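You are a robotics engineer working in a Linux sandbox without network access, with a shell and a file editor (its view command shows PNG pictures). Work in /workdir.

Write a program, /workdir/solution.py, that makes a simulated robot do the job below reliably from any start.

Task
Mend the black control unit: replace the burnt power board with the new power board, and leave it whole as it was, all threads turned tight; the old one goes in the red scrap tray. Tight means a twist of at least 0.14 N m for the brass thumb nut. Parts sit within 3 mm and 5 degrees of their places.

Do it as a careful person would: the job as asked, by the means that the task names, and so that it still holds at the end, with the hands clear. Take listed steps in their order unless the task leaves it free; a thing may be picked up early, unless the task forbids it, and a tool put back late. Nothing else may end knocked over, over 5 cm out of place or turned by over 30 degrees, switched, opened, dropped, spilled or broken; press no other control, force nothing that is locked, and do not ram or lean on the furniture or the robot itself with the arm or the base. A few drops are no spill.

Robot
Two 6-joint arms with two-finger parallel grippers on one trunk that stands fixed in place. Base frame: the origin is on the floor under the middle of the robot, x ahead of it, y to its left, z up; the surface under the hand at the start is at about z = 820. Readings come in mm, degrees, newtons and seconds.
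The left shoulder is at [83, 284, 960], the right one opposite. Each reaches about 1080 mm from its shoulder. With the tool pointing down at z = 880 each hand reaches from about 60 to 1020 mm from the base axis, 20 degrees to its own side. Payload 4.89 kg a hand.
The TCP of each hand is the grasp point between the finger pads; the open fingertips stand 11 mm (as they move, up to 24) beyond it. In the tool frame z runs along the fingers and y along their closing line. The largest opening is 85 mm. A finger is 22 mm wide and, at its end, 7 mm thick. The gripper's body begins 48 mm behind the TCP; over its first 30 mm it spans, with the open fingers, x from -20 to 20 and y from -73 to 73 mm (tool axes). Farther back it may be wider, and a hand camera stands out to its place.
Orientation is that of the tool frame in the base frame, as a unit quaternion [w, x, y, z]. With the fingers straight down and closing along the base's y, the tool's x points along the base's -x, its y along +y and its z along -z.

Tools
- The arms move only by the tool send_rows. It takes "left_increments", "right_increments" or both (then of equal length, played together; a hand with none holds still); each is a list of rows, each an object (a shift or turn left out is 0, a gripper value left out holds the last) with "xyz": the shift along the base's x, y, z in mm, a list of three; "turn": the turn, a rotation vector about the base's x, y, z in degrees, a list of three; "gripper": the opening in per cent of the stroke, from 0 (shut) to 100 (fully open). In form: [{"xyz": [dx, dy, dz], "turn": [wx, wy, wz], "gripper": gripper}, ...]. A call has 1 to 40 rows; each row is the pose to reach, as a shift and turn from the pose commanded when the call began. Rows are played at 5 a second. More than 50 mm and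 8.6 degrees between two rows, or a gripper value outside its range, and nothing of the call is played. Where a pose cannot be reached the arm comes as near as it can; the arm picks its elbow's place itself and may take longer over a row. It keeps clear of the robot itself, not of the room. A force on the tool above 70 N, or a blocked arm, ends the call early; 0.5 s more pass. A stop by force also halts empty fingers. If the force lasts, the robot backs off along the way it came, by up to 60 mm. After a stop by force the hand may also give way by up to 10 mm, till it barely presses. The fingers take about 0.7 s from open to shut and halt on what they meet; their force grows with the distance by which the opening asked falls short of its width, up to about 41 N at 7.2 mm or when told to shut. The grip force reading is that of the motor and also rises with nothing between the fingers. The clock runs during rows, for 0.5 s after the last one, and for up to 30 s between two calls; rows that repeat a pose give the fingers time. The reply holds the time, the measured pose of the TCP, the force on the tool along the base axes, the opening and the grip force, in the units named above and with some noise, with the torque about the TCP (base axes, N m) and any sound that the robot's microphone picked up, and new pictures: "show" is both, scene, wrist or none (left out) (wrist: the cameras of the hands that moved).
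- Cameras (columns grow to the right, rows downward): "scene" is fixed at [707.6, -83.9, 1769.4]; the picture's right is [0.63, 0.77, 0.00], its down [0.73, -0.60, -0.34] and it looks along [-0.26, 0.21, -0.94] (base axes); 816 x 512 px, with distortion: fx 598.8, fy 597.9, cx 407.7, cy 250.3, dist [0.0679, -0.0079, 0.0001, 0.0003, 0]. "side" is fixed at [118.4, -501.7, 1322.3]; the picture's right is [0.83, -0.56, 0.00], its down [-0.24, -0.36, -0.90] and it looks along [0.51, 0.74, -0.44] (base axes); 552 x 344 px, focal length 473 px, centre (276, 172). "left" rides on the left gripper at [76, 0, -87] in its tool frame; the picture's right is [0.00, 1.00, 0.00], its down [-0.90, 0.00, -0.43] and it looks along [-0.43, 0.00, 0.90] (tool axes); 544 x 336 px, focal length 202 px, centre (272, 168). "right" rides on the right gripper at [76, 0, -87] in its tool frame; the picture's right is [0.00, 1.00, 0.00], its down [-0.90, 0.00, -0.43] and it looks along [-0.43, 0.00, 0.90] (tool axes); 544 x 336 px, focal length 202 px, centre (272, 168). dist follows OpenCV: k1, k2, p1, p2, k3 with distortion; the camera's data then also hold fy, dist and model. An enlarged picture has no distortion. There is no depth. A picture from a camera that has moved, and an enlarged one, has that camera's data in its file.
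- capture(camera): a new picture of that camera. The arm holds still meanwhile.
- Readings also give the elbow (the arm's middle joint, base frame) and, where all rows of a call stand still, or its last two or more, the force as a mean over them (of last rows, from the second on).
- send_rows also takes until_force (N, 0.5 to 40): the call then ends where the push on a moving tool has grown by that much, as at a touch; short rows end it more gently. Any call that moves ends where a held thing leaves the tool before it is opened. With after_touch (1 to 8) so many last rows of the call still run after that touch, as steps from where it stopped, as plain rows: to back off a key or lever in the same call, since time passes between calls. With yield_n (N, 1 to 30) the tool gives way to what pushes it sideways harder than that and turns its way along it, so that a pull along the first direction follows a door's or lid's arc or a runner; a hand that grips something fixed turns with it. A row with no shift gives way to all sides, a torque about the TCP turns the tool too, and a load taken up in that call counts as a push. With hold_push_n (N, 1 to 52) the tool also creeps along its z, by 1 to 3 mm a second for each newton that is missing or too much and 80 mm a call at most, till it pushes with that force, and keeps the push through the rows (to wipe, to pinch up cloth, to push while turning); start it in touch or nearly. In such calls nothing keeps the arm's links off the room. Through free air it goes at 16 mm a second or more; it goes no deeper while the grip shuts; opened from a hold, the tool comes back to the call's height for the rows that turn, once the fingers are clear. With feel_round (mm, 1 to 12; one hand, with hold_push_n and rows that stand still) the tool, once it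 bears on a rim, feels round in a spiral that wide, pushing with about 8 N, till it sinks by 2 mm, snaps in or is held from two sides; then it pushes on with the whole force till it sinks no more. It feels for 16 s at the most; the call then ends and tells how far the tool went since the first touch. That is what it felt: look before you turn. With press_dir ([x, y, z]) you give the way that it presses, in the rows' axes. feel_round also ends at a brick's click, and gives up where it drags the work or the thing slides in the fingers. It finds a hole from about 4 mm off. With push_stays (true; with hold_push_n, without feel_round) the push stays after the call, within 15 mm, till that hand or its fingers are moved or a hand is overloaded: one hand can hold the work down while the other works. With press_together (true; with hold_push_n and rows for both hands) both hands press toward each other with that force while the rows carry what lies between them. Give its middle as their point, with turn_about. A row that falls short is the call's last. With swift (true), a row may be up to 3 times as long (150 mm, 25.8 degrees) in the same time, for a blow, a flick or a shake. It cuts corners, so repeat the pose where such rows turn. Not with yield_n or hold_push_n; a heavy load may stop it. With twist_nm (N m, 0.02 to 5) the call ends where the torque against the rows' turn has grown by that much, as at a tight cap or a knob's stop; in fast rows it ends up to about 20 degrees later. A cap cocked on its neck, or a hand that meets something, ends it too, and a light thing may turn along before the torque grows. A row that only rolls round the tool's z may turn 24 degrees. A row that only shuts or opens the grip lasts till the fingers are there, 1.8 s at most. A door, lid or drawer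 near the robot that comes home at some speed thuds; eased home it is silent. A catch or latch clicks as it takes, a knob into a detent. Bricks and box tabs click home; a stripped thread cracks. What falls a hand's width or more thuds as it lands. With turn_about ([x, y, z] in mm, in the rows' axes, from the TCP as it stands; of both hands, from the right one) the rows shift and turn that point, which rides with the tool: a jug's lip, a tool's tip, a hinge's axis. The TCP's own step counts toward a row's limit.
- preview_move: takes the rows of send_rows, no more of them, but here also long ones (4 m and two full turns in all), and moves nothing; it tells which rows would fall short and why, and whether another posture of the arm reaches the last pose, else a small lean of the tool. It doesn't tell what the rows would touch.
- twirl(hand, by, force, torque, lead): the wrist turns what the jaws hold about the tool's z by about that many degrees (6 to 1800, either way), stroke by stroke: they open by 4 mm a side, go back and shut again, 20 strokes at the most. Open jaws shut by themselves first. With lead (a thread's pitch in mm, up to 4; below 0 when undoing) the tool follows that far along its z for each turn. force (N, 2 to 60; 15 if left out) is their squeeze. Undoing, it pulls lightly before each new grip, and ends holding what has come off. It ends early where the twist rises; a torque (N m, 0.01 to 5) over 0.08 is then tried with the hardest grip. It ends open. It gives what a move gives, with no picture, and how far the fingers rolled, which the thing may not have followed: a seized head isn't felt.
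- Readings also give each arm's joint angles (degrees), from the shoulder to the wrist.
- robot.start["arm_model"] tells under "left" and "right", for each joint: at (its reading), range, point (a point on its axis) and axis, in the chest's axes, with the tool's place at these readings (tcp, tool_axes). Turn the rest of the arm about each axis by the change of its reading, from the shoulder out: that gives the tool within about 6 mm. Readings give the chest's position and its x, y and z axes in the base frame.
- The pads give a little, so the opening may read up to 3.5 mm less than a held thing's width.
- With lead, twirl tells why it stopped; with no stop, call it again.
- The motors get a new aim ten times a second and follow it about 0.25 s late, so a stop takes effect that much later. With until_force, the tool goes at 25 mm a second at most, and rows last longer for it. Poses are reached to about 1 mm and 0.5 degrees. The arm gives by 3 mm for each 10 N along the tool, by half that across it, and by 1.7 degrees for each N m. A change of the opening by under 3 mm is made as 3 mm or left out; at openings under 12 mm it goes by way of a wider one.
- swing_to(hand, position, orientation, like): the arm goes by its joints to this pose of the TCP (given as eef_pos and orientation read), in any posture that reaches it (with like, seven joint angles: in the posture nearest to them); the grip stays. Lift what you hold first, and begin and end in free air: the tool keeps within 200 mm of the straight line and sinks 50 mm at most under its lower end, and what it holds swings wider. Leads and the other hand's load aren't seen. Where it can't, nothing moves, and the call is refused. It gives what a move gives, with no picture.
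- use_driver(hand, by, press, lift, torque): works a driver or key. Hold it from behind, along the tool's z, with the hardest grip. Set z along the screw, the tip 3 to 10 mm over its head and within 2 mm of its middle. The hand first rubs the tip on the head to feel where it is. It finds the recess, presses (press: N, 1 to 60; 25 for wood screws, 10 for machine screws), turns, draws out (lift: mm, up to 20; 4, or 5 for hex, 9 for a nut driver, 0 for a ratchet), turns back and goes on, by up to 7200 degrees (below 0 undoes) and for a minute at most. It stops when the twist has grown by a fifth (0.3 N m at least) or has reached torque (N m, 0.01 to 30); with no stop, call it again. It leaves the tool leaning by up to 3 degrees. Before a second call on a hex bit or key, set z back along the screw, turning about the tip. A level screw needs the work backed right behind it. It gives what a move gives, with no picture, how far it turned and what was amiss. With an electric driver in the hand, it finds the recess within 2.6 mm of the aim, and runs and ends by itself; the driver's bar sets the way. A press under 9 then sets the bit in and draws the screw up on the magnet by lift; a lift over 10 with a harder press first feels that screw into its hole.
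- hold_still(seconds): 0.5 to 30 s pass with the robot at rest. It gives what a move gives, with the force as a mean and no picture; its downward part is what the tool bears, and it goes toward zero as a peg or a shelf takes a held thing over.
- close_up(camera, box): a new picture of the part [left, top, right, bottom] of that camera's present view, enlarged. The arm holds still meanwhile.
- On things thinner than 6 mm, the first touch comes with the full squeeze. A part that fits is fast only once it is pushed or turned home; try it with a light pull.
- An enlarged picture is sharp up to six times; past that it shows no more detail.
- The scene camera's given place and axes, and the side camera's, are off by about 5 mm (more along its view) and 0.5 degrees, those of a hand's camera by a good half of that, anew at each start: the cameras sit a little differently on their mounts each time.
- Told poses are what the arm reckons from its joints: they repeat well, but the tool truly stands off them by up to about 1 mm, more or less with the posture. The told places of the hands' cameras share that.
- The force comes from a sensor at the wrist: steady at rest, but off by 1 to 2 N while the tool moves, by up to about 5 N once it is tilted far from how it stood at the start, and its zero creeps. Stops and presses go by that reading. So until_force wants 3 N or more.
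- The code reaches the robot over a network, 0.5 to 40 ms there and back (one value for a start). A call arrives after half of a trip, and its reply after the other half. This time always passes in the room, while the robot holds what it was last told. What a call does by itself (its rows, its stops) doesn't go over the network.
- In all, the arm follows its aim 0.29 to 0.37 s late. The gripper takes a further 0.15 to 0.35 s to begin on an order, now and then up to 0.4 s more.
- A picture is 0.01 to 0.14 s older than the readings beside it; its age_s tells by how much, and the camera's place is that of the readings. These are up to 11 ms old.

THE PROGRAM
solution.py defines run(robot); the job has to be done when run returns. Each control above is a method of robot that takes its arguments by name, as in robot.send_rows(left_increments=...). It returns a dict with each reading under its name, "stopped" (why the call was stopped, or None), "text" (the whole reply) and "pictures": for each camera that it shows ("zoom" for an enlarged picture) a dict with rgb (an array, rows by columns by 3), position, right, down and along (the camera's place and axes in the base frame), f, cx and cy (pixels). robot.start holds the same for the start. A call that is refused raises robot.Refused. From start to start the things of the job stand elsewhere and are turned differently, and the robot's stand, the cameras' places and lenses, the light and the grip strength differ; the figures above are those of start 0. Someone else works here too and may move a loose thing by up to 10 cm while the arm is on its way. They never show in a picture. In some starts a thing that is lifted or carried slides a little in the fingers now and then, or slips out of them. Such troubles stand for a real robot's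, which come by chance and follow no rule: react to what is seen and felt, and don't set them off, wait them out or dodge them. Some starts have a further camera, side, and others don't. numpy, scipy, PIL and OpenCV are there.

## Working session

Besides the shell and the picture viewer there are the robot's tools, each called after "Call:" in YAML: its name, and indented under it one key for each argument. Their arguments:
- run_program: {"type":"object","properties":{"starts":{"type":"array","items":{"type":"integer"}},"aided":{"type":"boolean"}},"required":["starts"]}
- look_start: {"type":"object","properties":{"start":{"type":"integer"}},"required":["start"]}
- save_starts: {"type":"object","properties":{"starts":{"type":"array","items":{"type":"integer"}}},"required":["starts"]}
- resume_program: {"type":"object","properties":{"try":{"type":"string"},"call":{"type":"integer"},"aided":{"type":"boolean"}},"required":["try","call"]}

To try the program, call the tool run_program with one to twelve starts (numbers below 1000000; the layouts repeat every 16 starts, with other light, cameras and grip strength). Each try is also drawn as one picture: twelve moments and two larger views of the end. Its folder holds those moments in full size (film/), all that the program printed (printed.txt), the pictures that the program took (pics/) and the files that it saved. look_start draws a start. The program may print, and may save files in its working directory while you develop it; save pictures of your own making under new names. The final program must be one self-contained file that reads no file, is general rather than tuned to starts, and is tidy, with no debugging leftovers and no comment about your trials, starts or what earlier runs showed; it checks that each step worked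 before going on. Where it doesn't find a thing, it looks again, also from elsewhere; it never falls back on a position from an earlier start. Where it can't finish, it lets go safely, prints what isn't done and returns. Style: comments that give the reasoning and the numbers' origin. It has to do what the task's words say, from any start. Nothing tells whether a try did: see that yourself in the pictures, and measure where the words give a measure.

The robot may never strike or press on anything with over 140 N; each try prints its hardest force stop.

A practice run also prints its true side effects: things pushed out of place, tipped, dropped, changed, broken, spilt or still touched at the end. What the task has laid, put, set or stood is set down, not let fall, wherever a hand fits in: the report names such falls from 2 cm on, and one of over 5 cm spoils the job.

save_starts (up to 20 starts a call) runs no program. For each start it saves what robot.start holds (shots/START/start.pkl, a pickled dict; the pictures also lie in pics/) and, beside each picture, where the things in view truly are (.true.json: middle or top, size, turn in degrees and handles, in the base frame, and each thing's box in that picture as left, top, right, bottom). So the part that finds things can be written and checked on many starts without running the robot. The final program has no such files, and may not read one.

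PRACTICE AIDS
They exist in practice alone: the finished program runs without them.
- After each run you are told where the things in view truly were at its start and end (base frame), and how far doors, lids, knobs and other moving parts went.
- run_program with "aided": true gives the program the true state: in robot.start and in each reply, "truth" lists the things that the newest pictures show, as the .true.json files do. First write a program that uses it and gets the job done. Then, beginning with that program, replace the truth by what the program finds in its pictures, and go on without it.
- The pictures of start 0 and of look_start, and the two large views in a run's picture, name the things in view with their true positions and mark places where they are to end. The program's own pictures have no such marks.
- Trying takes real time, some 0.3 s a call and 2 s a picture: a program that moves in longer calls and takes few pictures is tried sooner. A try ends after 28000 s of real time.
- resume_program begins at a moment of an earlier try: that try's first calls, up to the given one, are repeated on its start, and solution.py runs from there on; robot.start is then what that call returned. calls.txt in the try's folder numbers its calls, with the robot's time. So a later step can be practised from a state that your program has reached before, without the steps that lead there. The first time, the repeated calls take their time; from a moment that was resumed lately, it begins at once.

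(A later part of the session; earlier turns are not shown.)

View /workdir/dev/m0.png

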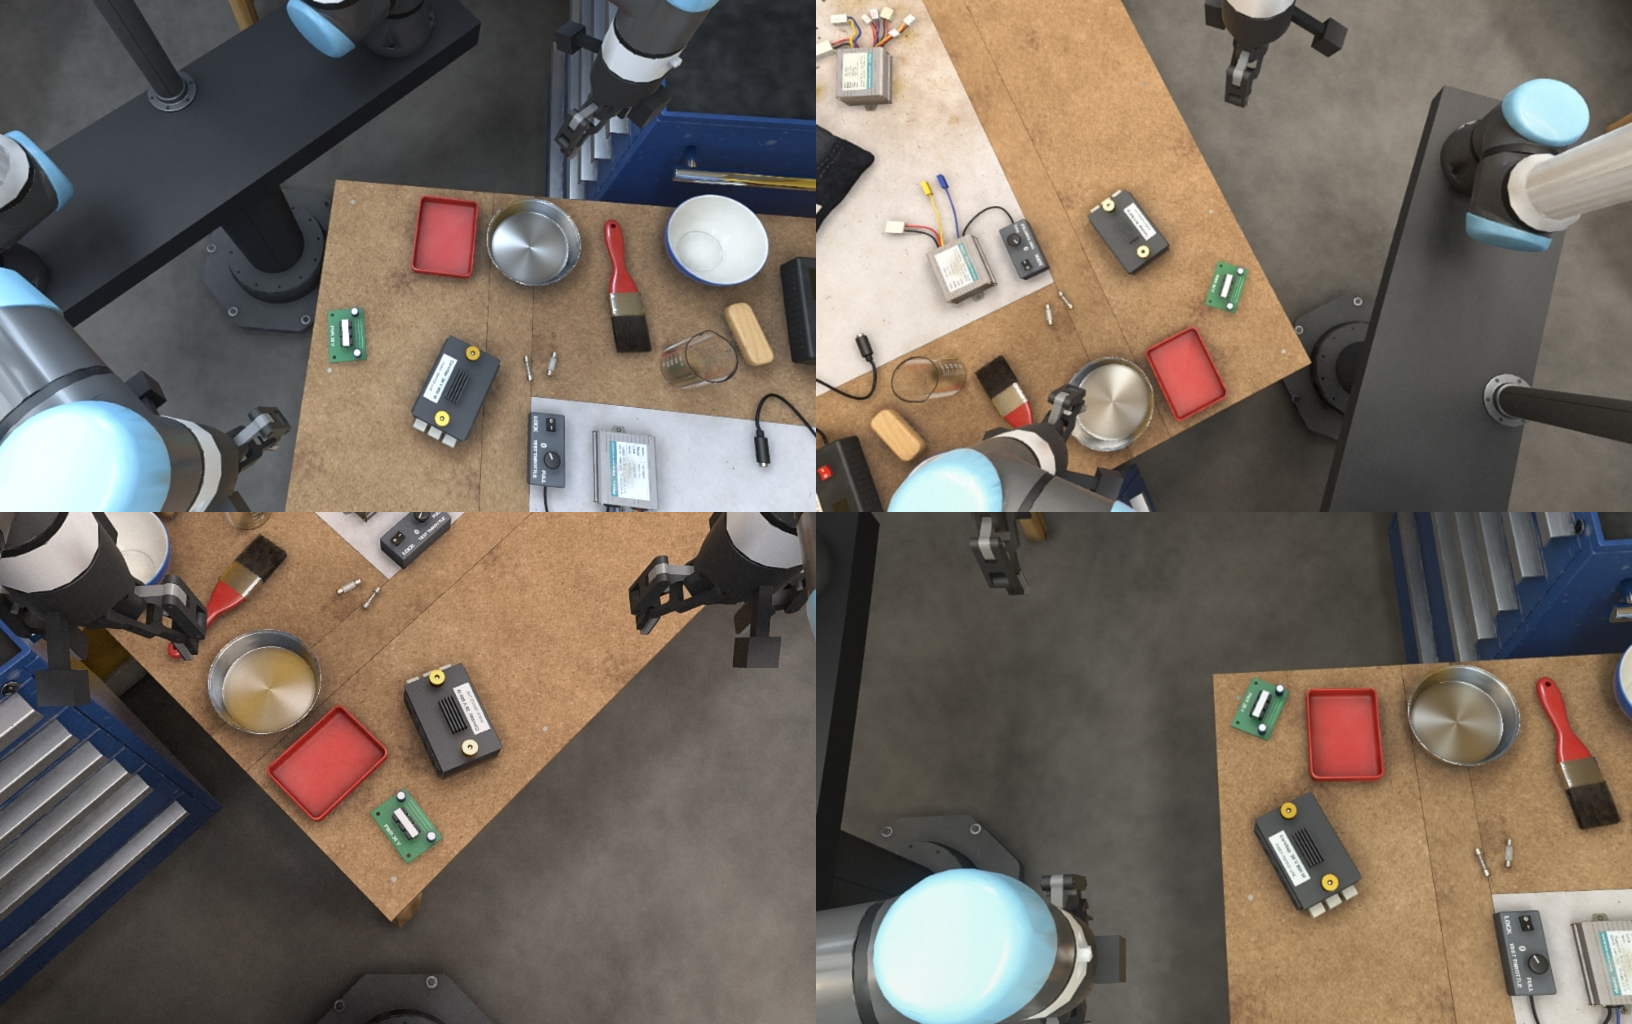

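View /workdir/dev/m1.png

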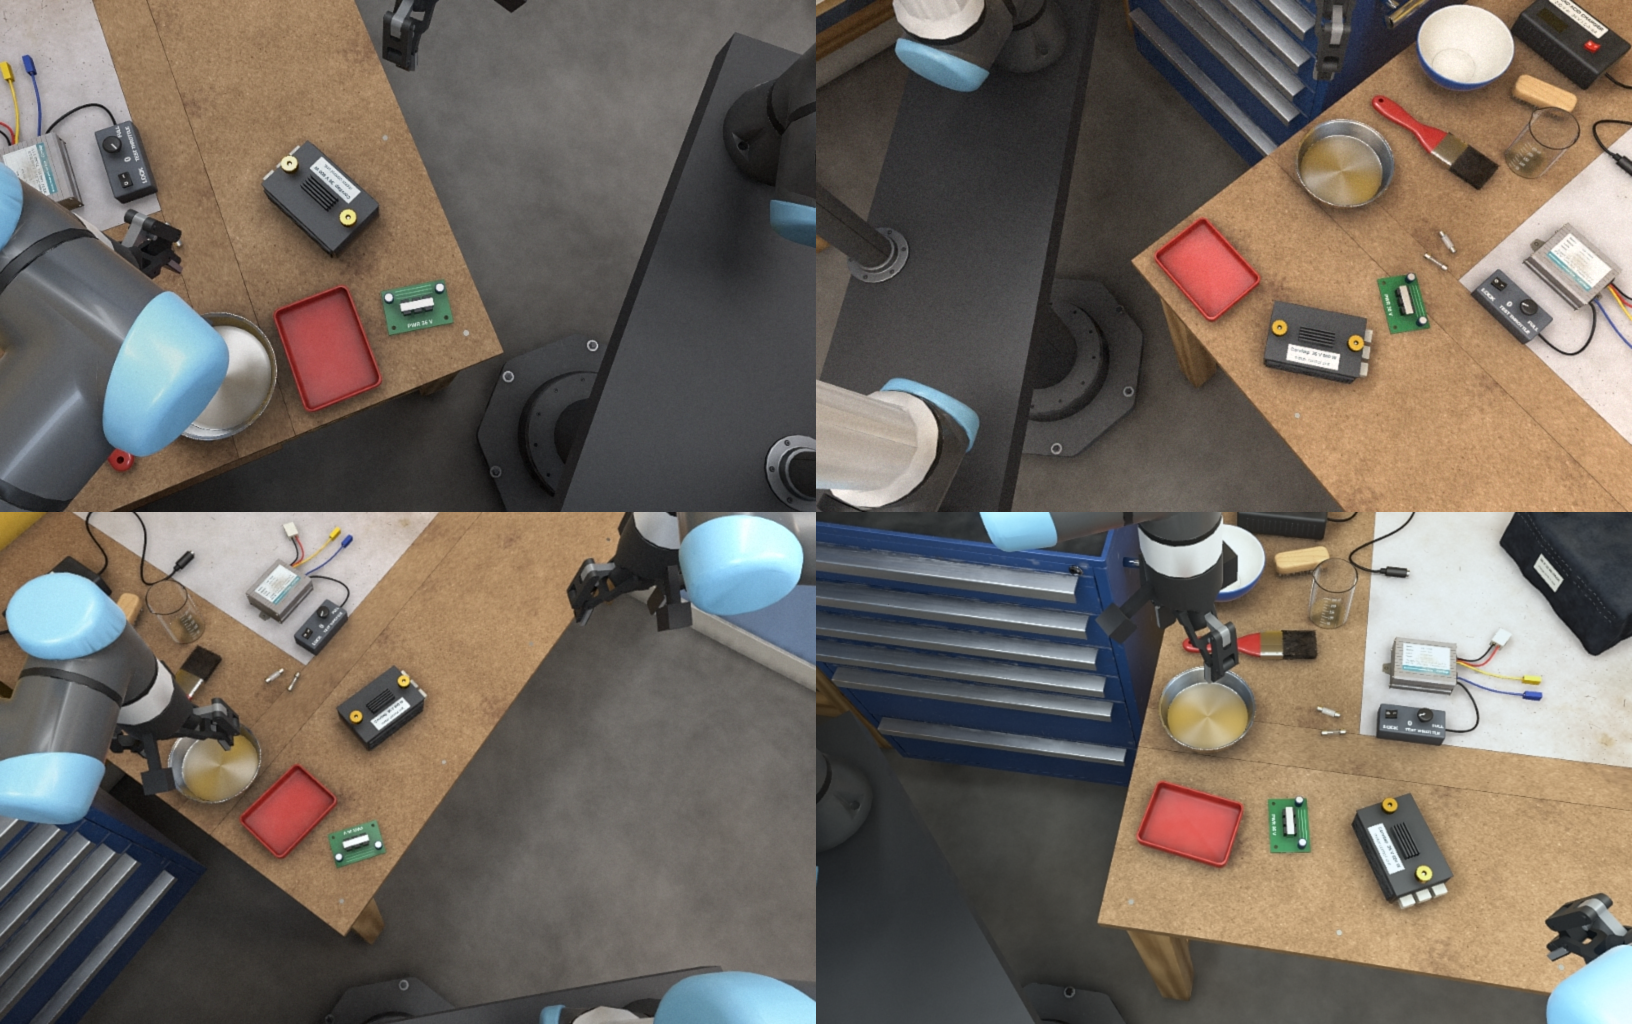

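View /workdir/dev/m2.png

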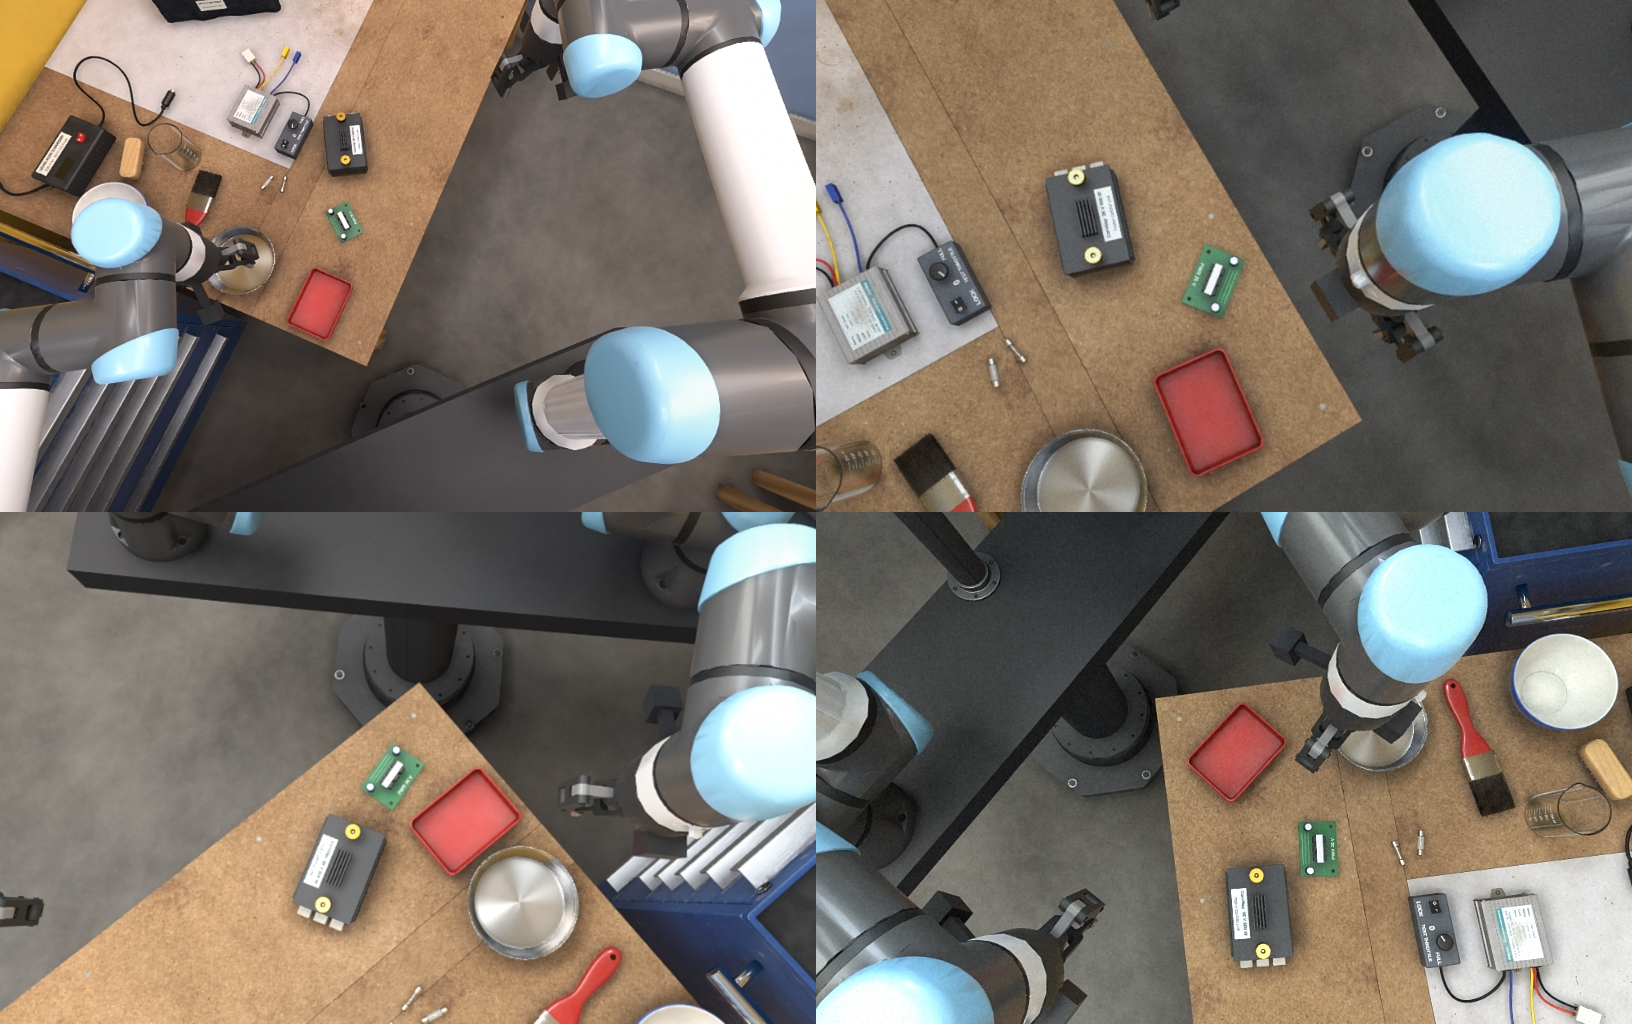

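View /workdir/dev/m3.png

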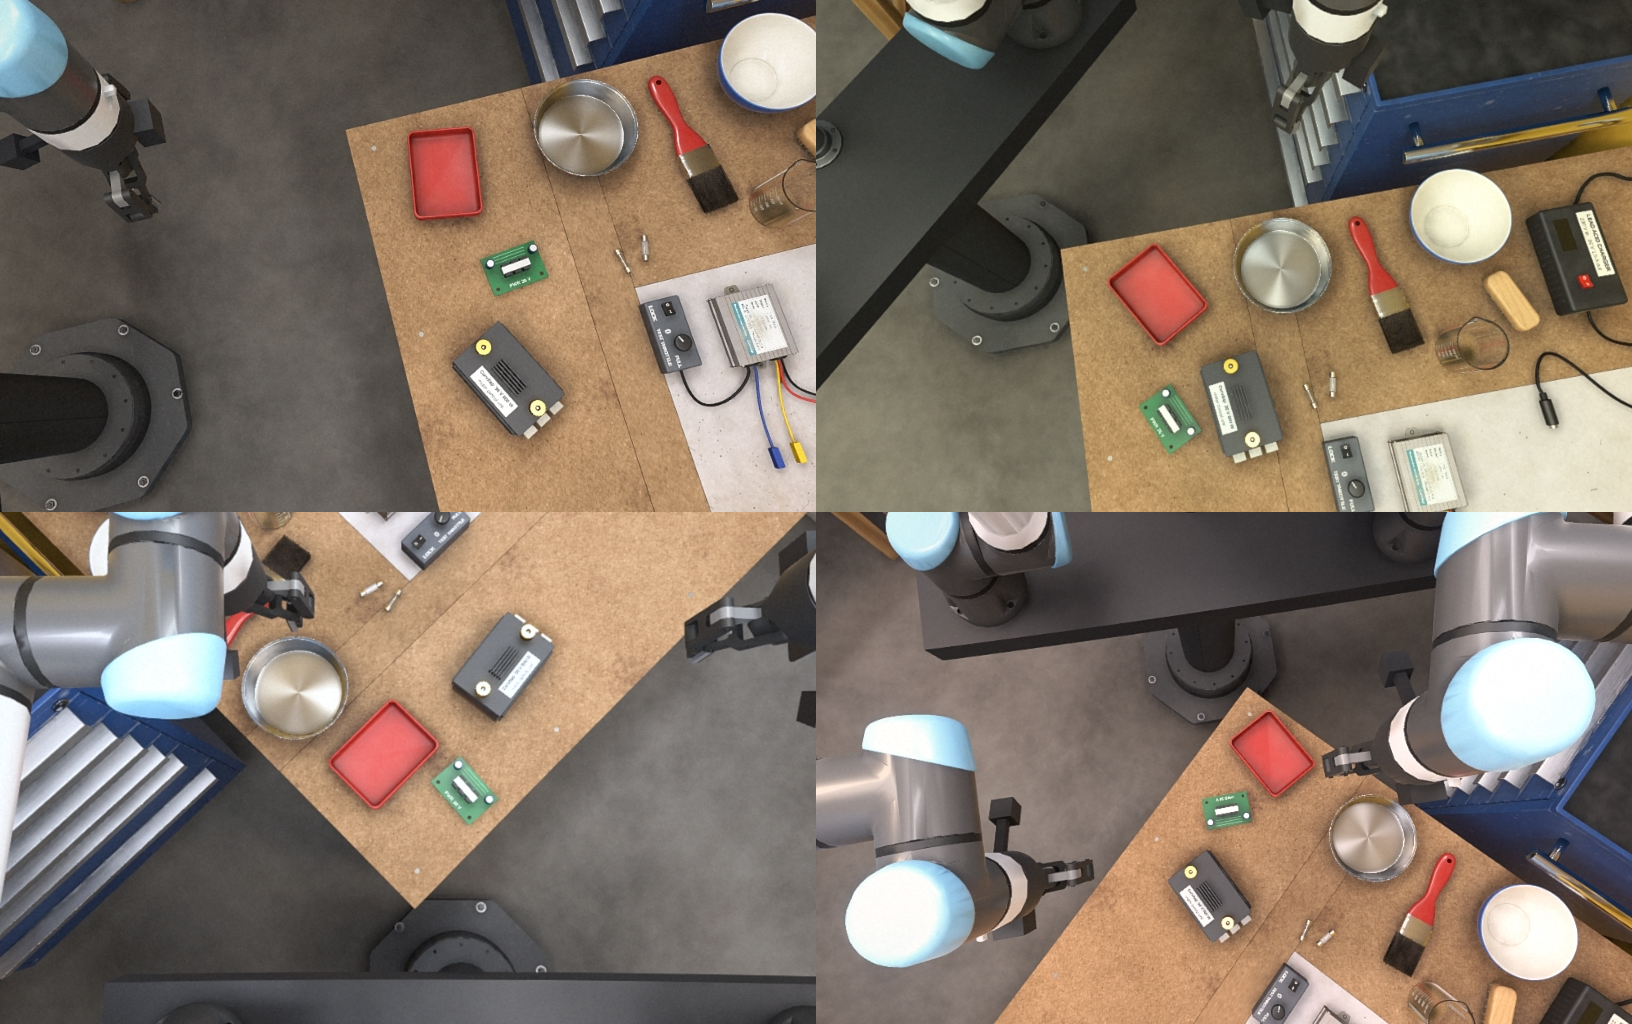

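```bash
cd /workdir; cat > dev/lib0.py <<'EOF'
import numpy as np, cv2, pickle
from scipy.spatial.transform import Rotation as Rot
np.set_printoptions(precision=2, suppress=True)
def down(yaw):
    """tool down; yaw 0: tool x = -X, y=+Y"""
    return Rot.from_euler('z', yaw, degrees=True).as_matrix() @ np.diag([-1.,1,-1])
def q2R(q): return Rot.from_quat([q[1],q[2],q[3],q[0]]).as_matrix()
class Arm:
    def __init__(s, robot, hand):
        s.r=robot; s.h=hand; s.last=robot.start
        s.p=np.array(robot.start[hand+'_eef_pos'],float); s.R=q2R(robot.start[hand+'_orientation'])
    def note(s,o,tag='',quiet=False):
        s.last=o
        if not quiet:
            h=s.h
            R=q2R(o[h+'_orientation'])
            print(tag,'t',o['time_s'],'p',o[h+'_eef_pos'],'yaw %.1f'%np.degrees(np.arctan2(-R[0,1],R[1,1])),'F',o[h+'_force'],'M',o[h+'_moment'],'w',o[h+'_gripper_width'],o[h+'_finger_force'],'j7',o[h+'_joint angles'][-1],'stop',o['stopped'])
            known=('time_s','left_','right_','chest')
            for l in o['text'].split('\n'):
                if not l.startswith(known): print('     |',l)
        return o
    def sync(s):
        s.p=np.array(s.last[s.h+'_eef_pos'],float); s.R=q2R(s.last[s.h+'_orientation'])
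    def move(s,p=None,R=None,g=None,step=45,rstep=8,hold=0,tag='move',**kw):
        p=s.p if p is None else np.array(p,float); R=s.R if R is None else R
        d=p-s.p; rv=Rot.from_matrix(R@s.R.T).as_rotvec(degrees=True)
        n=max(1,int(np.ceil(max(np.linalg.norm(d)/step,np.linalg.norm(rv)/rstep))))
        rows=[]
        for i in range(1,n+1):
            row={'xyz':list(map(float,d*i/n)),'turn':list(map(float,rv*i/n))}
            if g is not None: row['gripper']=g
            rows.append(row)
        rows+= [rows[-1]]*hold
        o=s.r.send_rows(**{s.h+'_increments':rows},**kw)
        s.note(o,tag)
        if o['stopped'] or any(k in kw for k in('until_force','hold_push_n','twist_nm','yield_n')): s.sync()
        else: s.p=p; s.R=R
        return o
    def pos(s): return np.array(s.last[s.h+'_eef_pos'],float)
def proj(c,P):
    d=np.asarray(P,float)-c['position']
    z=d@c['along']
    return np.stack([c['cx']+c['f']*(d@c['right'])/z, c['cy']+c['f']*(d@c['down'])/z],-1)
def zoom(robot,cam,c,P,half,name):
    u,v=proj(c,P); dist=(np.asarray(P)-c['position'])@c['along']; h=half*c['f']/dist
    H,W=c['rgb'].shape[:2]
    box=[int(max(0,u-h)),int(max(0,v-h)),int(min(W,u+h)),int(min(H,v+h))]
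    o=robot.close_up(camera=cam,box=box); z=o['pictures']['zoom']
    print(name,box,z['rgb'].shape,z['f'],z['cx'],z['cy'])
    cv2.imwrite(name+'.png',z['rgb'][:,:,::-1]); pickle.dump(z,open(name+'.pkl','wb'))
    return z
def thing(o,name,k=0): return [t for t in o['truth'] if t['name']==name][k]
EOF
cat > dev/e1.py <<'EOF'
def run(robot):
    s=robot.start
    print(s['truth'])
    A=Arm(robot,'right')
    lid=thing(s,'control unit lid'); b=thing(s,'new power board')
    c=np.array(lid['centre']); y=lid['yaw']
    zoom(robot,'scene',s['pictures']['scene'],c,100,'z_scene')
    zoom(robot,'side',s['pictures']['side'],c,100,'z_side')
    o=A.move(c+[0,0,90],down(y+90),show='wrist'); print(o['text'])
    zoom(robot,'right',o['pictures']['right'],c,90,'z_unit')
    R=down(y)
    o=A.move(c+[0,0,60]+R[:,0]*40,R,show='wrist')
    zoom(robot,'right',o['pictures']['right'],c,90,'z_unit2')
    n=np.array(thing(s,'brass thumb nut')['centre'])
    o=A.move(n+[0,0,35],R,show='wrist')
    zoom(robot,'right',o['pictures']['right'],n,25,'z_nut')
    c=np.array(b['centre']); y=b['yaw']
    A.move(A.p+[0,0,60])
    o=A.move(c+[0,0,70],down(y),show='wrist')
    zoom(robot,'right',o['pictures']['right'],c,60,'z_board')
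    o=A.move(c+[0,0,40]+down(y+90)[:,0]*20,down(y+90),show='wrist')
    zoom(robot,'right',o['pictures']['right'],c,60,'z_board2')
    zoom(robot,'side',s['pictures']['side'],c,60,'z_side2')
EOF
cat dev/lib0.py dev/e1.py > solution.py
```

```text
(no output)
```

Call:
run_program:
  starts: [0]
  aided: true

```text
start 0: the program ran to its end; ended at 13 s after 14 calls; force stops 0; side effects: none; picture: runs/002_start0/film.png
truly, at the start (base frame, mm): control unit case middle [671.0, 37.0, 850.0], turned -67.0 degrees; new power board middle [493.0, -34.0, 831.0], turned -34.0 degrees; control unit lid middle [668.0, 43.0, 870.0], turned -67.0 degrees; brass thumb nut middle [647.0, 91.0, 875.0], turned -67.0 degrees; brass thumb nut middle [689.0, -5.0, 875.0], turned -67.0 degrees; ctl scrap top [469.0, 194.0, 824.0], turned -47.0 degrees; steel parts dish middle [573.0, 290.0, 841.0], turned -45.0 degrees; soft paint brush middle [714.0, 361.0, 828.0], turned -37.0 degrees; red scrap tray middle [469.0, 194.0, 831.0], turned -47.0 degrees; wash bowl middle [753.0, 499.0, 854.0], turned -45.0 degrees; smoky glass fuse middle [734.0, 186.0, 825.0], turned -59.0 degrees; clear glass fuse middle [716.0, 153.0, 825.0], turned -33.0 degrees; lab beaker middle [863.0, 340.0, 867.0], turned -45.0 degrees; power lock switch middle [795.0, 115.0, 853.0], turned to -13.0 degrees (shut -13.0, open 13.0); scrubbing brush middle [887.0, 442.0, 837.0], turned -25.0 degrees
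truly, at the end (base frame, mm): control unit case middle [671.0, 37.0, 850.0], turned -67.0 degrees; new power board middle [493.0, -34.0, 831.0], turned -34.0 degrees; control unit lid middle [668.0, 43.0, 870.0], turned -67.0 degrees; brass thumb nut middle [647.0, 91.0, 875.0], turned -67.0 degrees; brass thumb nut middle [689.0, -5.0, 875.0], turned -67.0 degrees; ctl scrap top [469.0, 194.0, 824.0], turned -47.0 degrees; red scrap tray middle [469.0, 194.0, 831.0], turned -47.0 degrees; steel parts dish middle [573.0, 290.0, 841.0], turned -45.0 degrees; soft paint brush middle [714.0, 361.0, 828.0], turned -37.0 degrees; clear glass fuse middle [716.0, 153.0, 825.0], turned -33.0 degrees; wash bowl middle [753.0, 499.0, 854.0], turned -45.0 degrees; smoky glass fuse middle [734.0, 186.0, 825.0], turned -59.0 degrees; power lock switch middle [795.0, 115.0, 853.0], turned to -13.0 degrees (shut -13.0, open 13.0); test throttle box middle [817.0, 89.0, 834.0], turned -45.0 degrees; throttle knob middle [829.0, 80.0, 860.0], turned to 0.0 degrees (shut 0.0, open 230.0); lab beaker middle [863.0, 340.0, 867.0], turned -45.0 degrees
truly, parts that move: power lock switch turns from -13 (shut) to 13 (open) degrees: -13 at the start, -13 to -13 on the way, -13 at the end; throttle knob turns from 0 (shut) to 230 (open) degrees: 0 at the start, 0 to 0 on the way, 0 at the end
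bing brush', 'centre': [887.0, 442.0, 837.0], 'size': [95.0, 36.0, 34.0], 'yaw': -25.0, 'tilt': 0, 'foot_top_z': [820.0, 854.0]}]
z_scene [389, 316, 524, 452] (510, 816, 3) 2263.8 224.3 -247.8
z_side [302, 159, 409, 266] (344, 552, 3) 1519.3 20.4 41.8
move t 2.4 p [667.7, 43.4, 959.9] yaw 23.0 F [-0.5, -0.3, 0.5] M [0.05, -0.07, 0.01] w 85.3 0.1 j7 4.3 stop None
     | right joints allow a turn about the tool's z of: [170.0, -180.0]
time_s: 2.4
left_eef_pos: [543.3, 367.4, 1084.3]
left_orientation: [0.001, -0.001, 1.0, 0.0]
left_force: [0.0, -0.3, 0.1]
left_moment: [0.04, 0.0, 0.0]
left_gripper_width: 85.3
left_finger_force: 0.0
left_joint angles: [-9.8, -2.8, 0.0, 101.3, 98.6, 90.0, -9.7]
left_elbow: [40.9, 410.1, 1385.2]
right_eef_pos: [667.7, 43.4, 959.9]
right_orientation: [-0.002, -0.199, 0.98, -0.003]
right_force: [-0.5, -0.3, 0.5]
right_moment: [0.05, -0.07, 0.01]
right_gripper_width: 85.3
right_finger_force: 0.1
right_joint angles: [27.3, 39.6, 0.0, 62.8, 102.2, 90.2, 4.3]
right_elbow: [298.0, -288.9, 1287.0]
right joints allow a turn about the tool's z of: [170.0, -180.0]
chest position: [-0.1, 0.1, 960.1]
chest axes: [[1.0, 0.0001, 0.0], [-0.0001, 1.0, -0.0001], [0.0, 0.0001, 1.0]]
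z_unit [178, 66, 367, 255] (336, 544, 3) 359.2 271.1 181.3
move t 5.5 p [652.4, 79.4, 930.5] yaw -67.0 F [-0.2, -0.6, 0.8] M [0.1, -0.05, 0.01] w 85.3 0.2 j7 97.2 stop None
     | right joints allow a turn about the tool's z of: [70.0, -270.0]
z_unit2 [172, 113, 372, 312] (336, 544, 3) 341.2 272.0 92.9
move t 6.5 p [646.8, 91.0, 910.3] yaw -66.9 F [0.1, 0.0, 0.4] M [0.0, 0.0, 0.01] w 85.3 0.1 j7 98.0 stop None
     | right joints allow a turn about the tool's z of: [70.0, -270.0]
z_nut [236, 154, 307, 225] (336, 544, 3) 956.3 274.4 66.3
move t 7.6 p [646.7, 91.0, 970.0] yaw -66.9 F [-0.1, -0.3, 0.0] M [0.04, -0.02, -0.01] w 85.3 0.1 j7 98.0 stop None
     | right joints allow a turn about the tool's z of: [70.0, -270.0]
move t 9.5 p [493.0, -34.3, 901.0] yaw -34.1 F [0.1, -0.3, 0.0] M [0.04, 0.02, -0.01] w 85.3 0.0 j7 62.4 stop None
     | right joints allow a turn about the tool's z of: [110.0, -230.0]
z_board [203, 99, 342, 238] (336, 544, 3) 488.5 270.8 166.8
move t 12.6 p [481.8, -50.7, 871.1] yaw 56.3 F [0.1, -0.9, 0.9] M [0.12, 0.02, -0.01] w 85.3 0.1 j7 -29.0 stop None
     | right joints allow a turn about the tool's z of: [200.0, -140.0]
z_board2 [194, 132, 350, 287] (336, 544, 3) 438.0 272.0 78.0
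z_side2 [267, 248, 343, 324] (344, 552, 3) 2139.0 144.7 -344.0
```

```bash
cd /workdir; ls -R runs/002_start0 | head -70; cat runs/002_start0/calls.txt; cd runs/002_start0; python3 -c "
import cv2,numpy as np,glob
def f(n): return cv2.resize(cv2.imread(glob.glob('**/'+n+'.png',recursive=True)[0]),(816,504))
cv2.imwrite('../../dev/a.png',np.vstack([np.hstack([f('z_unit'),f('z_unit2')]),np.hstack([f('z_nut'),f('z_side')])]))
cv2.imwrite('../../dev/b.png',np.vstack([np.hstack([f('z_board'),f('z_board2')]),np.hstack([f('z_side2'),f('z_scene')])]))
"
```

```text
runs/002_start0:
calls.txt
film
film.png
pics
printed.txt
solution.py
z_board.pkl
z_board.png
z_board2.pkl
z_board2.png
z_nut.pkl
z_nut.png
z_scene.pkl
z_scene.png
z_side.pkl
z_side.png
z_side2.pkl
z_side2.png
z_unit.pkl
z_unit.png
z_unit2.pkl
z_unit2.png

runs/002_start0/film:
00_0s.png
01_0s.png
02_6s.png
03_6s.png
04_6s.png
05_6s.png
06_13s.png
07_13s.png
08_13s.png
09_13s.png
10_13s.png
11_13s.png

runs/002_start0/pics:
000_left.json
000_left.png
000_right.json
000_right.png
000_scene.json
000_scene.png
000_side.json
000_side.png
001_zoom.json
001_zoom.png
002_zoom.json
002_zoom.png
003_right.json
003_right.png
004_zoom.json
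004_zoom.png
005_right.json
005_right.png
007_zoom.json
007_zoom.png
008_right.json
008_right.png
009_zoom.json
009_zoom.png
011_right.json
011_right.png
012_zoom.json
012_zoom.png
013_right.json
013_right.png
015_zoom.json
1 0.1 s close_up
2 0.1 s close_up
3 2.4 s send_rows
4 2.5 s close_up
5 5.5 s send_rows
6 5.6 s close_up
7 6.5 s send_rows
8 6.5 s close_up
9 7.6 s send_rows
10 9.5 s send_rows
11 9.5 s close_up
12 12.6 s send_rows
13 12.6 s close_up
14 12.6 s close_up
```

View /workdir/dev/a.png

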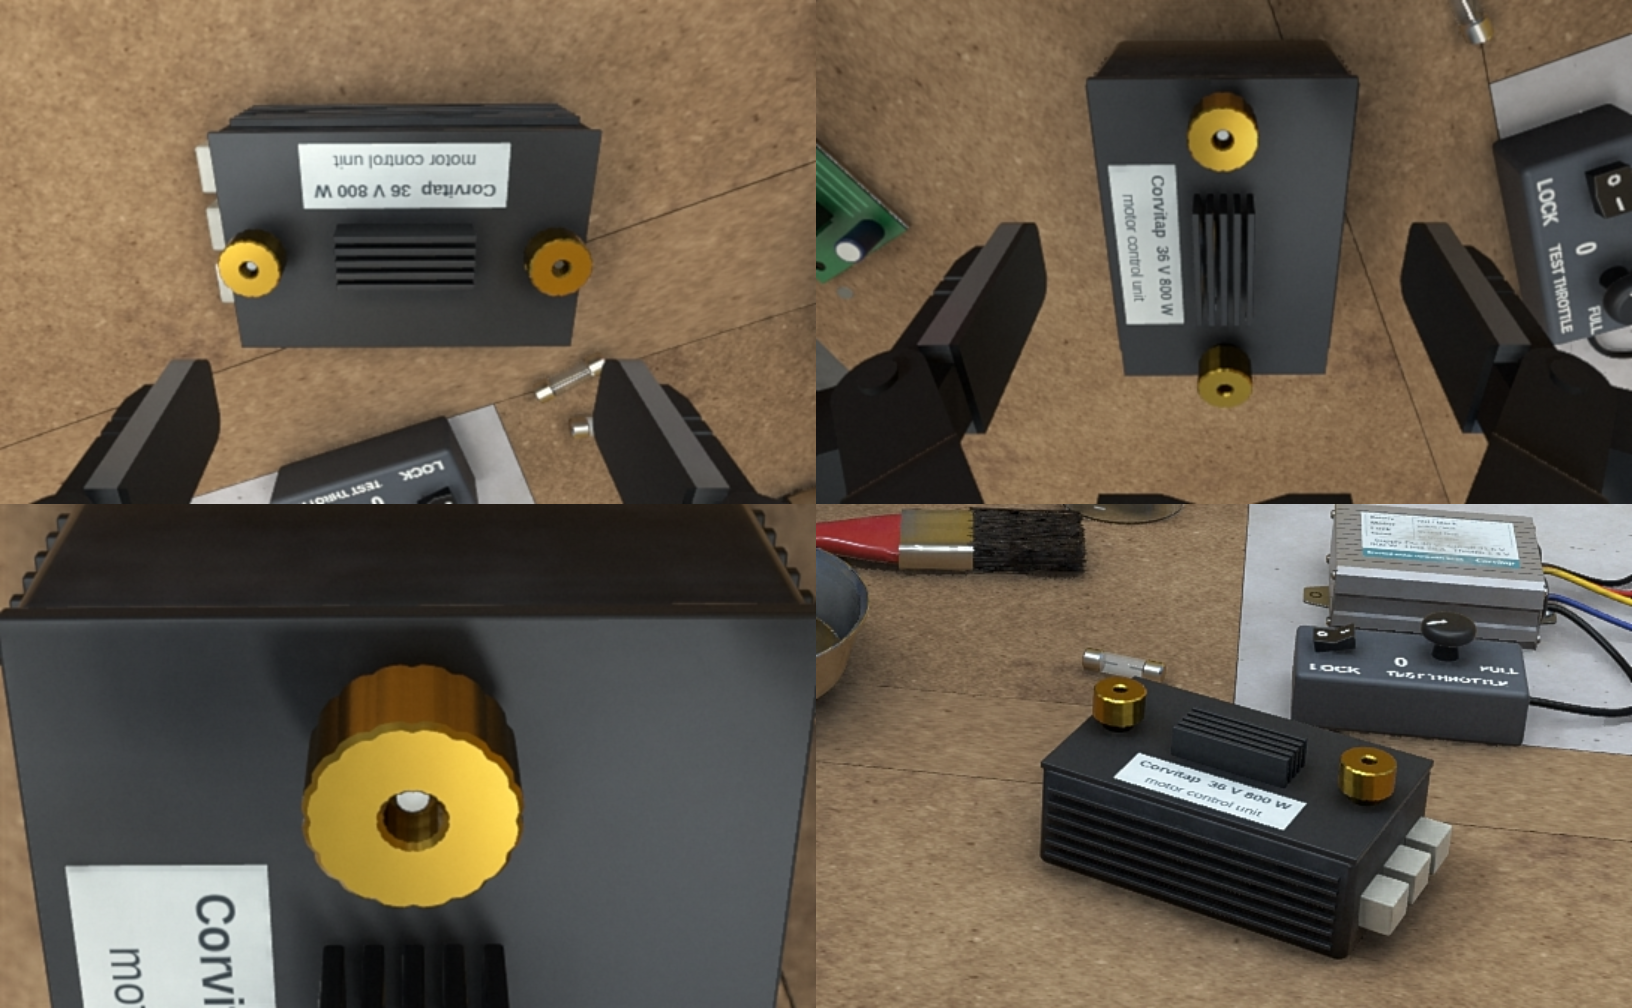

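View /workdir/dev/b.png

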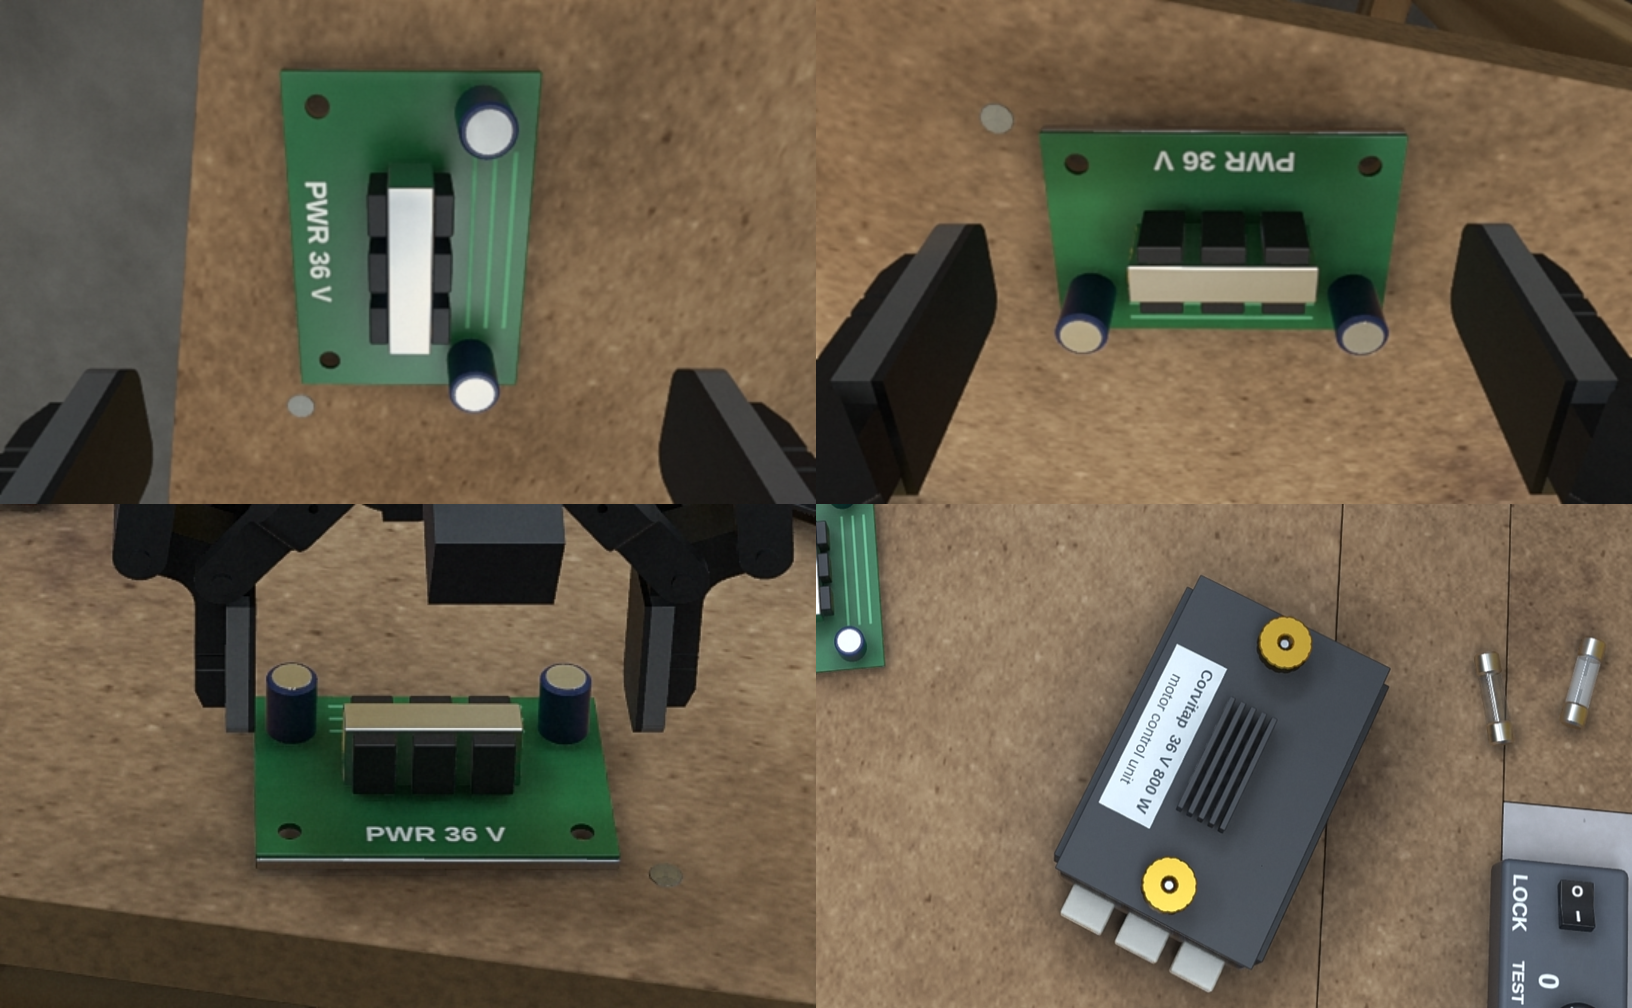

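```bash
cd /workdir; cat > dev/e2.py <<'EOF'
def run(robot):
    s=robot.start
    A=Arm(robot,'right')
    lid=thing(s,'control unit lid')
    c=np.array(lid['centre']); y=lid['yaw']
    nuts=[np.array(thing(s,'brass thumb nut',k)['centre']) for k in (0,1)]
    spots=[np.array([600,-90,820.]),np.array([560,70,820.])]
    # finger length
    A.move([600,-90,900],down(0),g=23)
    A.move([600,-90,850])
    o=A.move([600,-90,835],step=1,until_force=4,tag='touch')
    o=A.note(robot.hold_still(seconds=0.5),'hold')
    A.move([600,-90,960])
    for n,sp in zip(nuts,spots):
        A.move([n[0],n[1],940],down(y),g=40)
        o=A.move([n[0],n[1],899],show='wrist')
        zoom(robot,'side',s['pictures']['side'],n,60,'z_side%d'%n[0])
        o=A.note(robot.twirl(hand='right',by=-1800,force=30,lead=-1.0),'twirl'); A.sync()
        o=robot.capture(camera='side'); print([t for t in o['truth'] if 'nut' in t['name'] or 'control' in t['name']])
        zoom(robot,'side',s['pictures']['side'],n,60,'z_sideb%d'%n[0])
        break
EOF
cat dev/lib0.py dev/e2.py > solution.py
```

```text
(no output)
```

Call:
run_program:
  starts: [0]
  aided: true

```text
start 0: the program ran to its end; ended at 81 s after 11 calls; force stops 0; side effects: none; picture: runs/003_start0/film.png
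truly, at the start (base frame, mm): control unit case middle [671.0, 37.0, 850.0], turned -67.0 degrees; new power board middle [493.0, -34.0, 831.0], turned -34.0 degrees; control unit lid middle [668.0, 43.0, 870.0], turned -67.0 degrees; brass thumb nut middle [647.0, 91.0, 875.0], turned -67.0 degrees; brass thumb nut middle [689.0, -5.0, 875.0], turned -67.0 degrees; ctl scrap top [469.0, 194.0, 824.0], turned -47.0 degrees; steel parts dish middle [573.0, 290.0, 841.0], turned -45.0 degrees; soft paint brush middle [714.0, 361.0, 828.0], turned -37.0 degrees; red scrap tray middle [469.0, 194.0, 831.0], turned -47.0 degrees; wash bowl middle [753.0, 499.0, 854.0], turned -45.0 degrees; smoky glass fuse middle [734.0, 186.0, 825.0], turned -59.0 degrees; clear glass fuse middle [716.0, 153.0, 825.0], turned -33.0 degrees; lab beaker middle [863.0, 340.0, 867.0], turned -45.0 degrees; power lock switch middle [795.0, 115.0, 853.0], turned to -13.0 degrees (shut -13.0, open 13.0); scrubbing brush middle [887.0, 442.0, 837.0], turned -25.0 degrees
truly, at the end (base frame, mm): control unit case middle [670.0, 37.0, 850.0], turned -66.0 degrees; new power board middle [493.0, -34.0, 831.0], turned -34.0 degrees; control unit lid middle [668.0, 42.0, 870.0], turned -66.0 degrees; brass thumb nut middle [646.0, 90.0, 878.0], turned -177.0 degrees; brass thumb nut middle [689.0, -5.0, 875.0], turned -66.0 degrees; ctl scrap top [469.0, 194.0, 824.0], turned -47.0 degrees; clear glass fuse middle [716.0, 153.0, 825.0], turned -33.0 degrees; smoky glass fuse middle [734.0, 186.0, 825.0], turned -59.0 degrees; power lock switch middle [795.0, 115.0, 853.0], turned to -13.0 degrees (shut -13.0, open 13.0); test throttle box middle [817.0, 89.0, 834.0], turned -45.0 degrees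; throttle knob middle [829.0, 80.0, 860.0], turned to 0.0 degrees (shut 0.0, open 230.0); red scrap tray middle [469.0, 194.0, 831.0], turned -47.0 degrees; steel parts dish middle [573.0, 290.0, 841.0], turned -45.0 degrees; throttle lead middle [905.0, 54.0, 827.0]; spare motor controller middle [905.0, 156.0, 838.0], turned -45.0 degrees; soft paint brush middle [714.0, 361.0, 828.0], turned -37.0 degrees
truly, parts that move: power lock switch turns from -13 (shut) to 13 (open) degrees: -13 at the start, -13 to -13 on the way, -13 at the end; throttle knob turns from 0 (shut) to 230 (open) degrees: 0 at the start, 0 to 0 on the way, 0 at the end
19.2 0.0 j7 19.2 stop None
     | right joints allow a turn about the tool's z of: [150.0, -190.0]
move t 3.2 p [599.8, -90.0, 849.8] yaw -0.0 F [-0.1, -0.8, 0.2] M [0.11, -0.02, 0.01] w 19.2 0.0 j7 19.1 stop None
     | right joints allow a turn about the tool's z of: [150.0, -190.0]
touch t 5.4 p [600.0, -89.9, 844.1] yaw -0.0 F [-0.2, -0.5, 1.0] M [0.07, -0.04, 0.0] w 19.2 0.0 j7 19.1 stop stopped in row 8 (right hand): the force on the tool changed by as much as was asked; the commanded pose now lies on the row's line, as far along as the tool got
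     | right joints allow a turn about the tool's z of: [150.0, -190.0]
     | stopped in row 8 (right hand): the force on the tool changed by as much as was asked; the commanded pose now lies on the row's line, as far along as the tool got
hold t 6.4 p [600.0, -89.9, 844.1] yaw -0.0 F [-0.5, -0.5, 0.8] M [0.06, -0.07, 0.0] w 19.2 0.0 j7 19.1 stop None
move t 7.7 p [599.7, -90.2, 959.6] yaw -0.0 F [-0.1, -0.3, -0.2] M [0.05, -0.02, -0.01] w 19.2 0.2 j7 19.1 stop None
     | right joints allow a turn about the tool's z of: [150.0, -190.0]
move t 10.1 p [646.8, 91.3, 940.3] yaw -66.9 F [0.0, -0.5, 0.8] M [0.07, -0.02, 0.0] w 34.3 0.0 j7 98.0 stop None
     | right joints allow a turn about the tool's z of: [70.0, -270.0]
move t 11.0 p [647.1, 91.1, 899.3] yaw -66.8 F [0.2, 0.4, 1.0] M [-0.06, 0.02, 0.02] w 34.3 0.0 j7 97.9 stop None
     | right joints allow a turn about the tool's z of: [70.0, -270.0]
z_side647 [299, 172, 361, 234] (344, 552, 3) 2622.0 -23.6 0.0
twirl t 80.8 p [645.9, 90.0, 901.9] yaw -177.3 F [0.4, 0.1, -0.1] M [-0.03, 0.05, 0.01] w 31.6 0.0 j7 -151.5 stop None
     | fingers rolled: -970.0
     | strokes: 6
[{'name': 'control unit case', 'centre': [670.0, 37.0, 850.0], 'size': [143.0, 84.0, 60.0], 'yaw': -66.0, 'tilt': 0, 'foot_top_z': [820.0, 880.0]}, {'name': 'control unit lid', 'centre': [668.0, 42.0, 870.0], 'size': [130.0, 84.0, 19.0], 'yaw': -66.0, 'tilt': 0, 'foot_top_z': [861.0, 880.0]}, {'name': 'brass thumb nut', 'centre': [646.0, 90.0, 878.0], 'size': [20.0, 21.0, 17.0], 'yaw': -177.0, 'tilt': 0, 'foot_top_z': [869.0, 886.0]}, {'name': 'brass thumb nut', 'centre': [689.0, -5.0, 875.0], 'size': [20.0, 21.0, 17.0], 'yaw': -66.0, 'tilt': 0, 'foot_top_z': [867.0, 884.0]}, {'name': 'spare motor controller', 'centre': [905.0, 156.0, 838.0], 'size':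 [121.0, 81.0, 36.0], 'yaw': -45.0, 'tilt': 0, 'foot_top_z': [820.0, 856.0]}]
z_sideb647 [299, 172, 361, 234] (344, 552, 3) 2622.0 -23.6 0.0
```

```bash
cd /workdir; cat runs/003_start0/calls.txt; cat > dev/e3.py <<'EOF'
def run(robot):
    s=robot.start
    A=Arm(robot,'right')
    for i in range(5):
        o=A.note(robot.twirl(hand='right',by=-1800,force=30,lead=-1.0),'twirl'); A.sync()
        c=robot.capture(camera='side'); print([(t['name'],t['centre'],t['yaw']) for t in c['truth'] if 'nut' in t['name'] or 'control u' in t['name']])
        if o['right_gripper_width']<25: break
    zoom(robot,'side',c['pictures']['side'],A.p-[0,0,25],40,'z_side')
    c=robot.capture(camera='right')
    zoom(robot,'right',c['pictures']['right'],A.p-[0,0,25],30,'z_r')
EOF
cat dev/lib0.py dev/e3.py > solution.py
```

```text
1 2.1 s send_rows
2 3.2 s send_rows
3 5.4 s send_rows
4 6.4 s hold_still
5 7.7 s send_rows
6 10.1 s send_rows
7 11.0 s send_rows
8 11.0 s close_up
9 80.8 s twirl
10 80.8 s capture
11 80.8 s close_up
```

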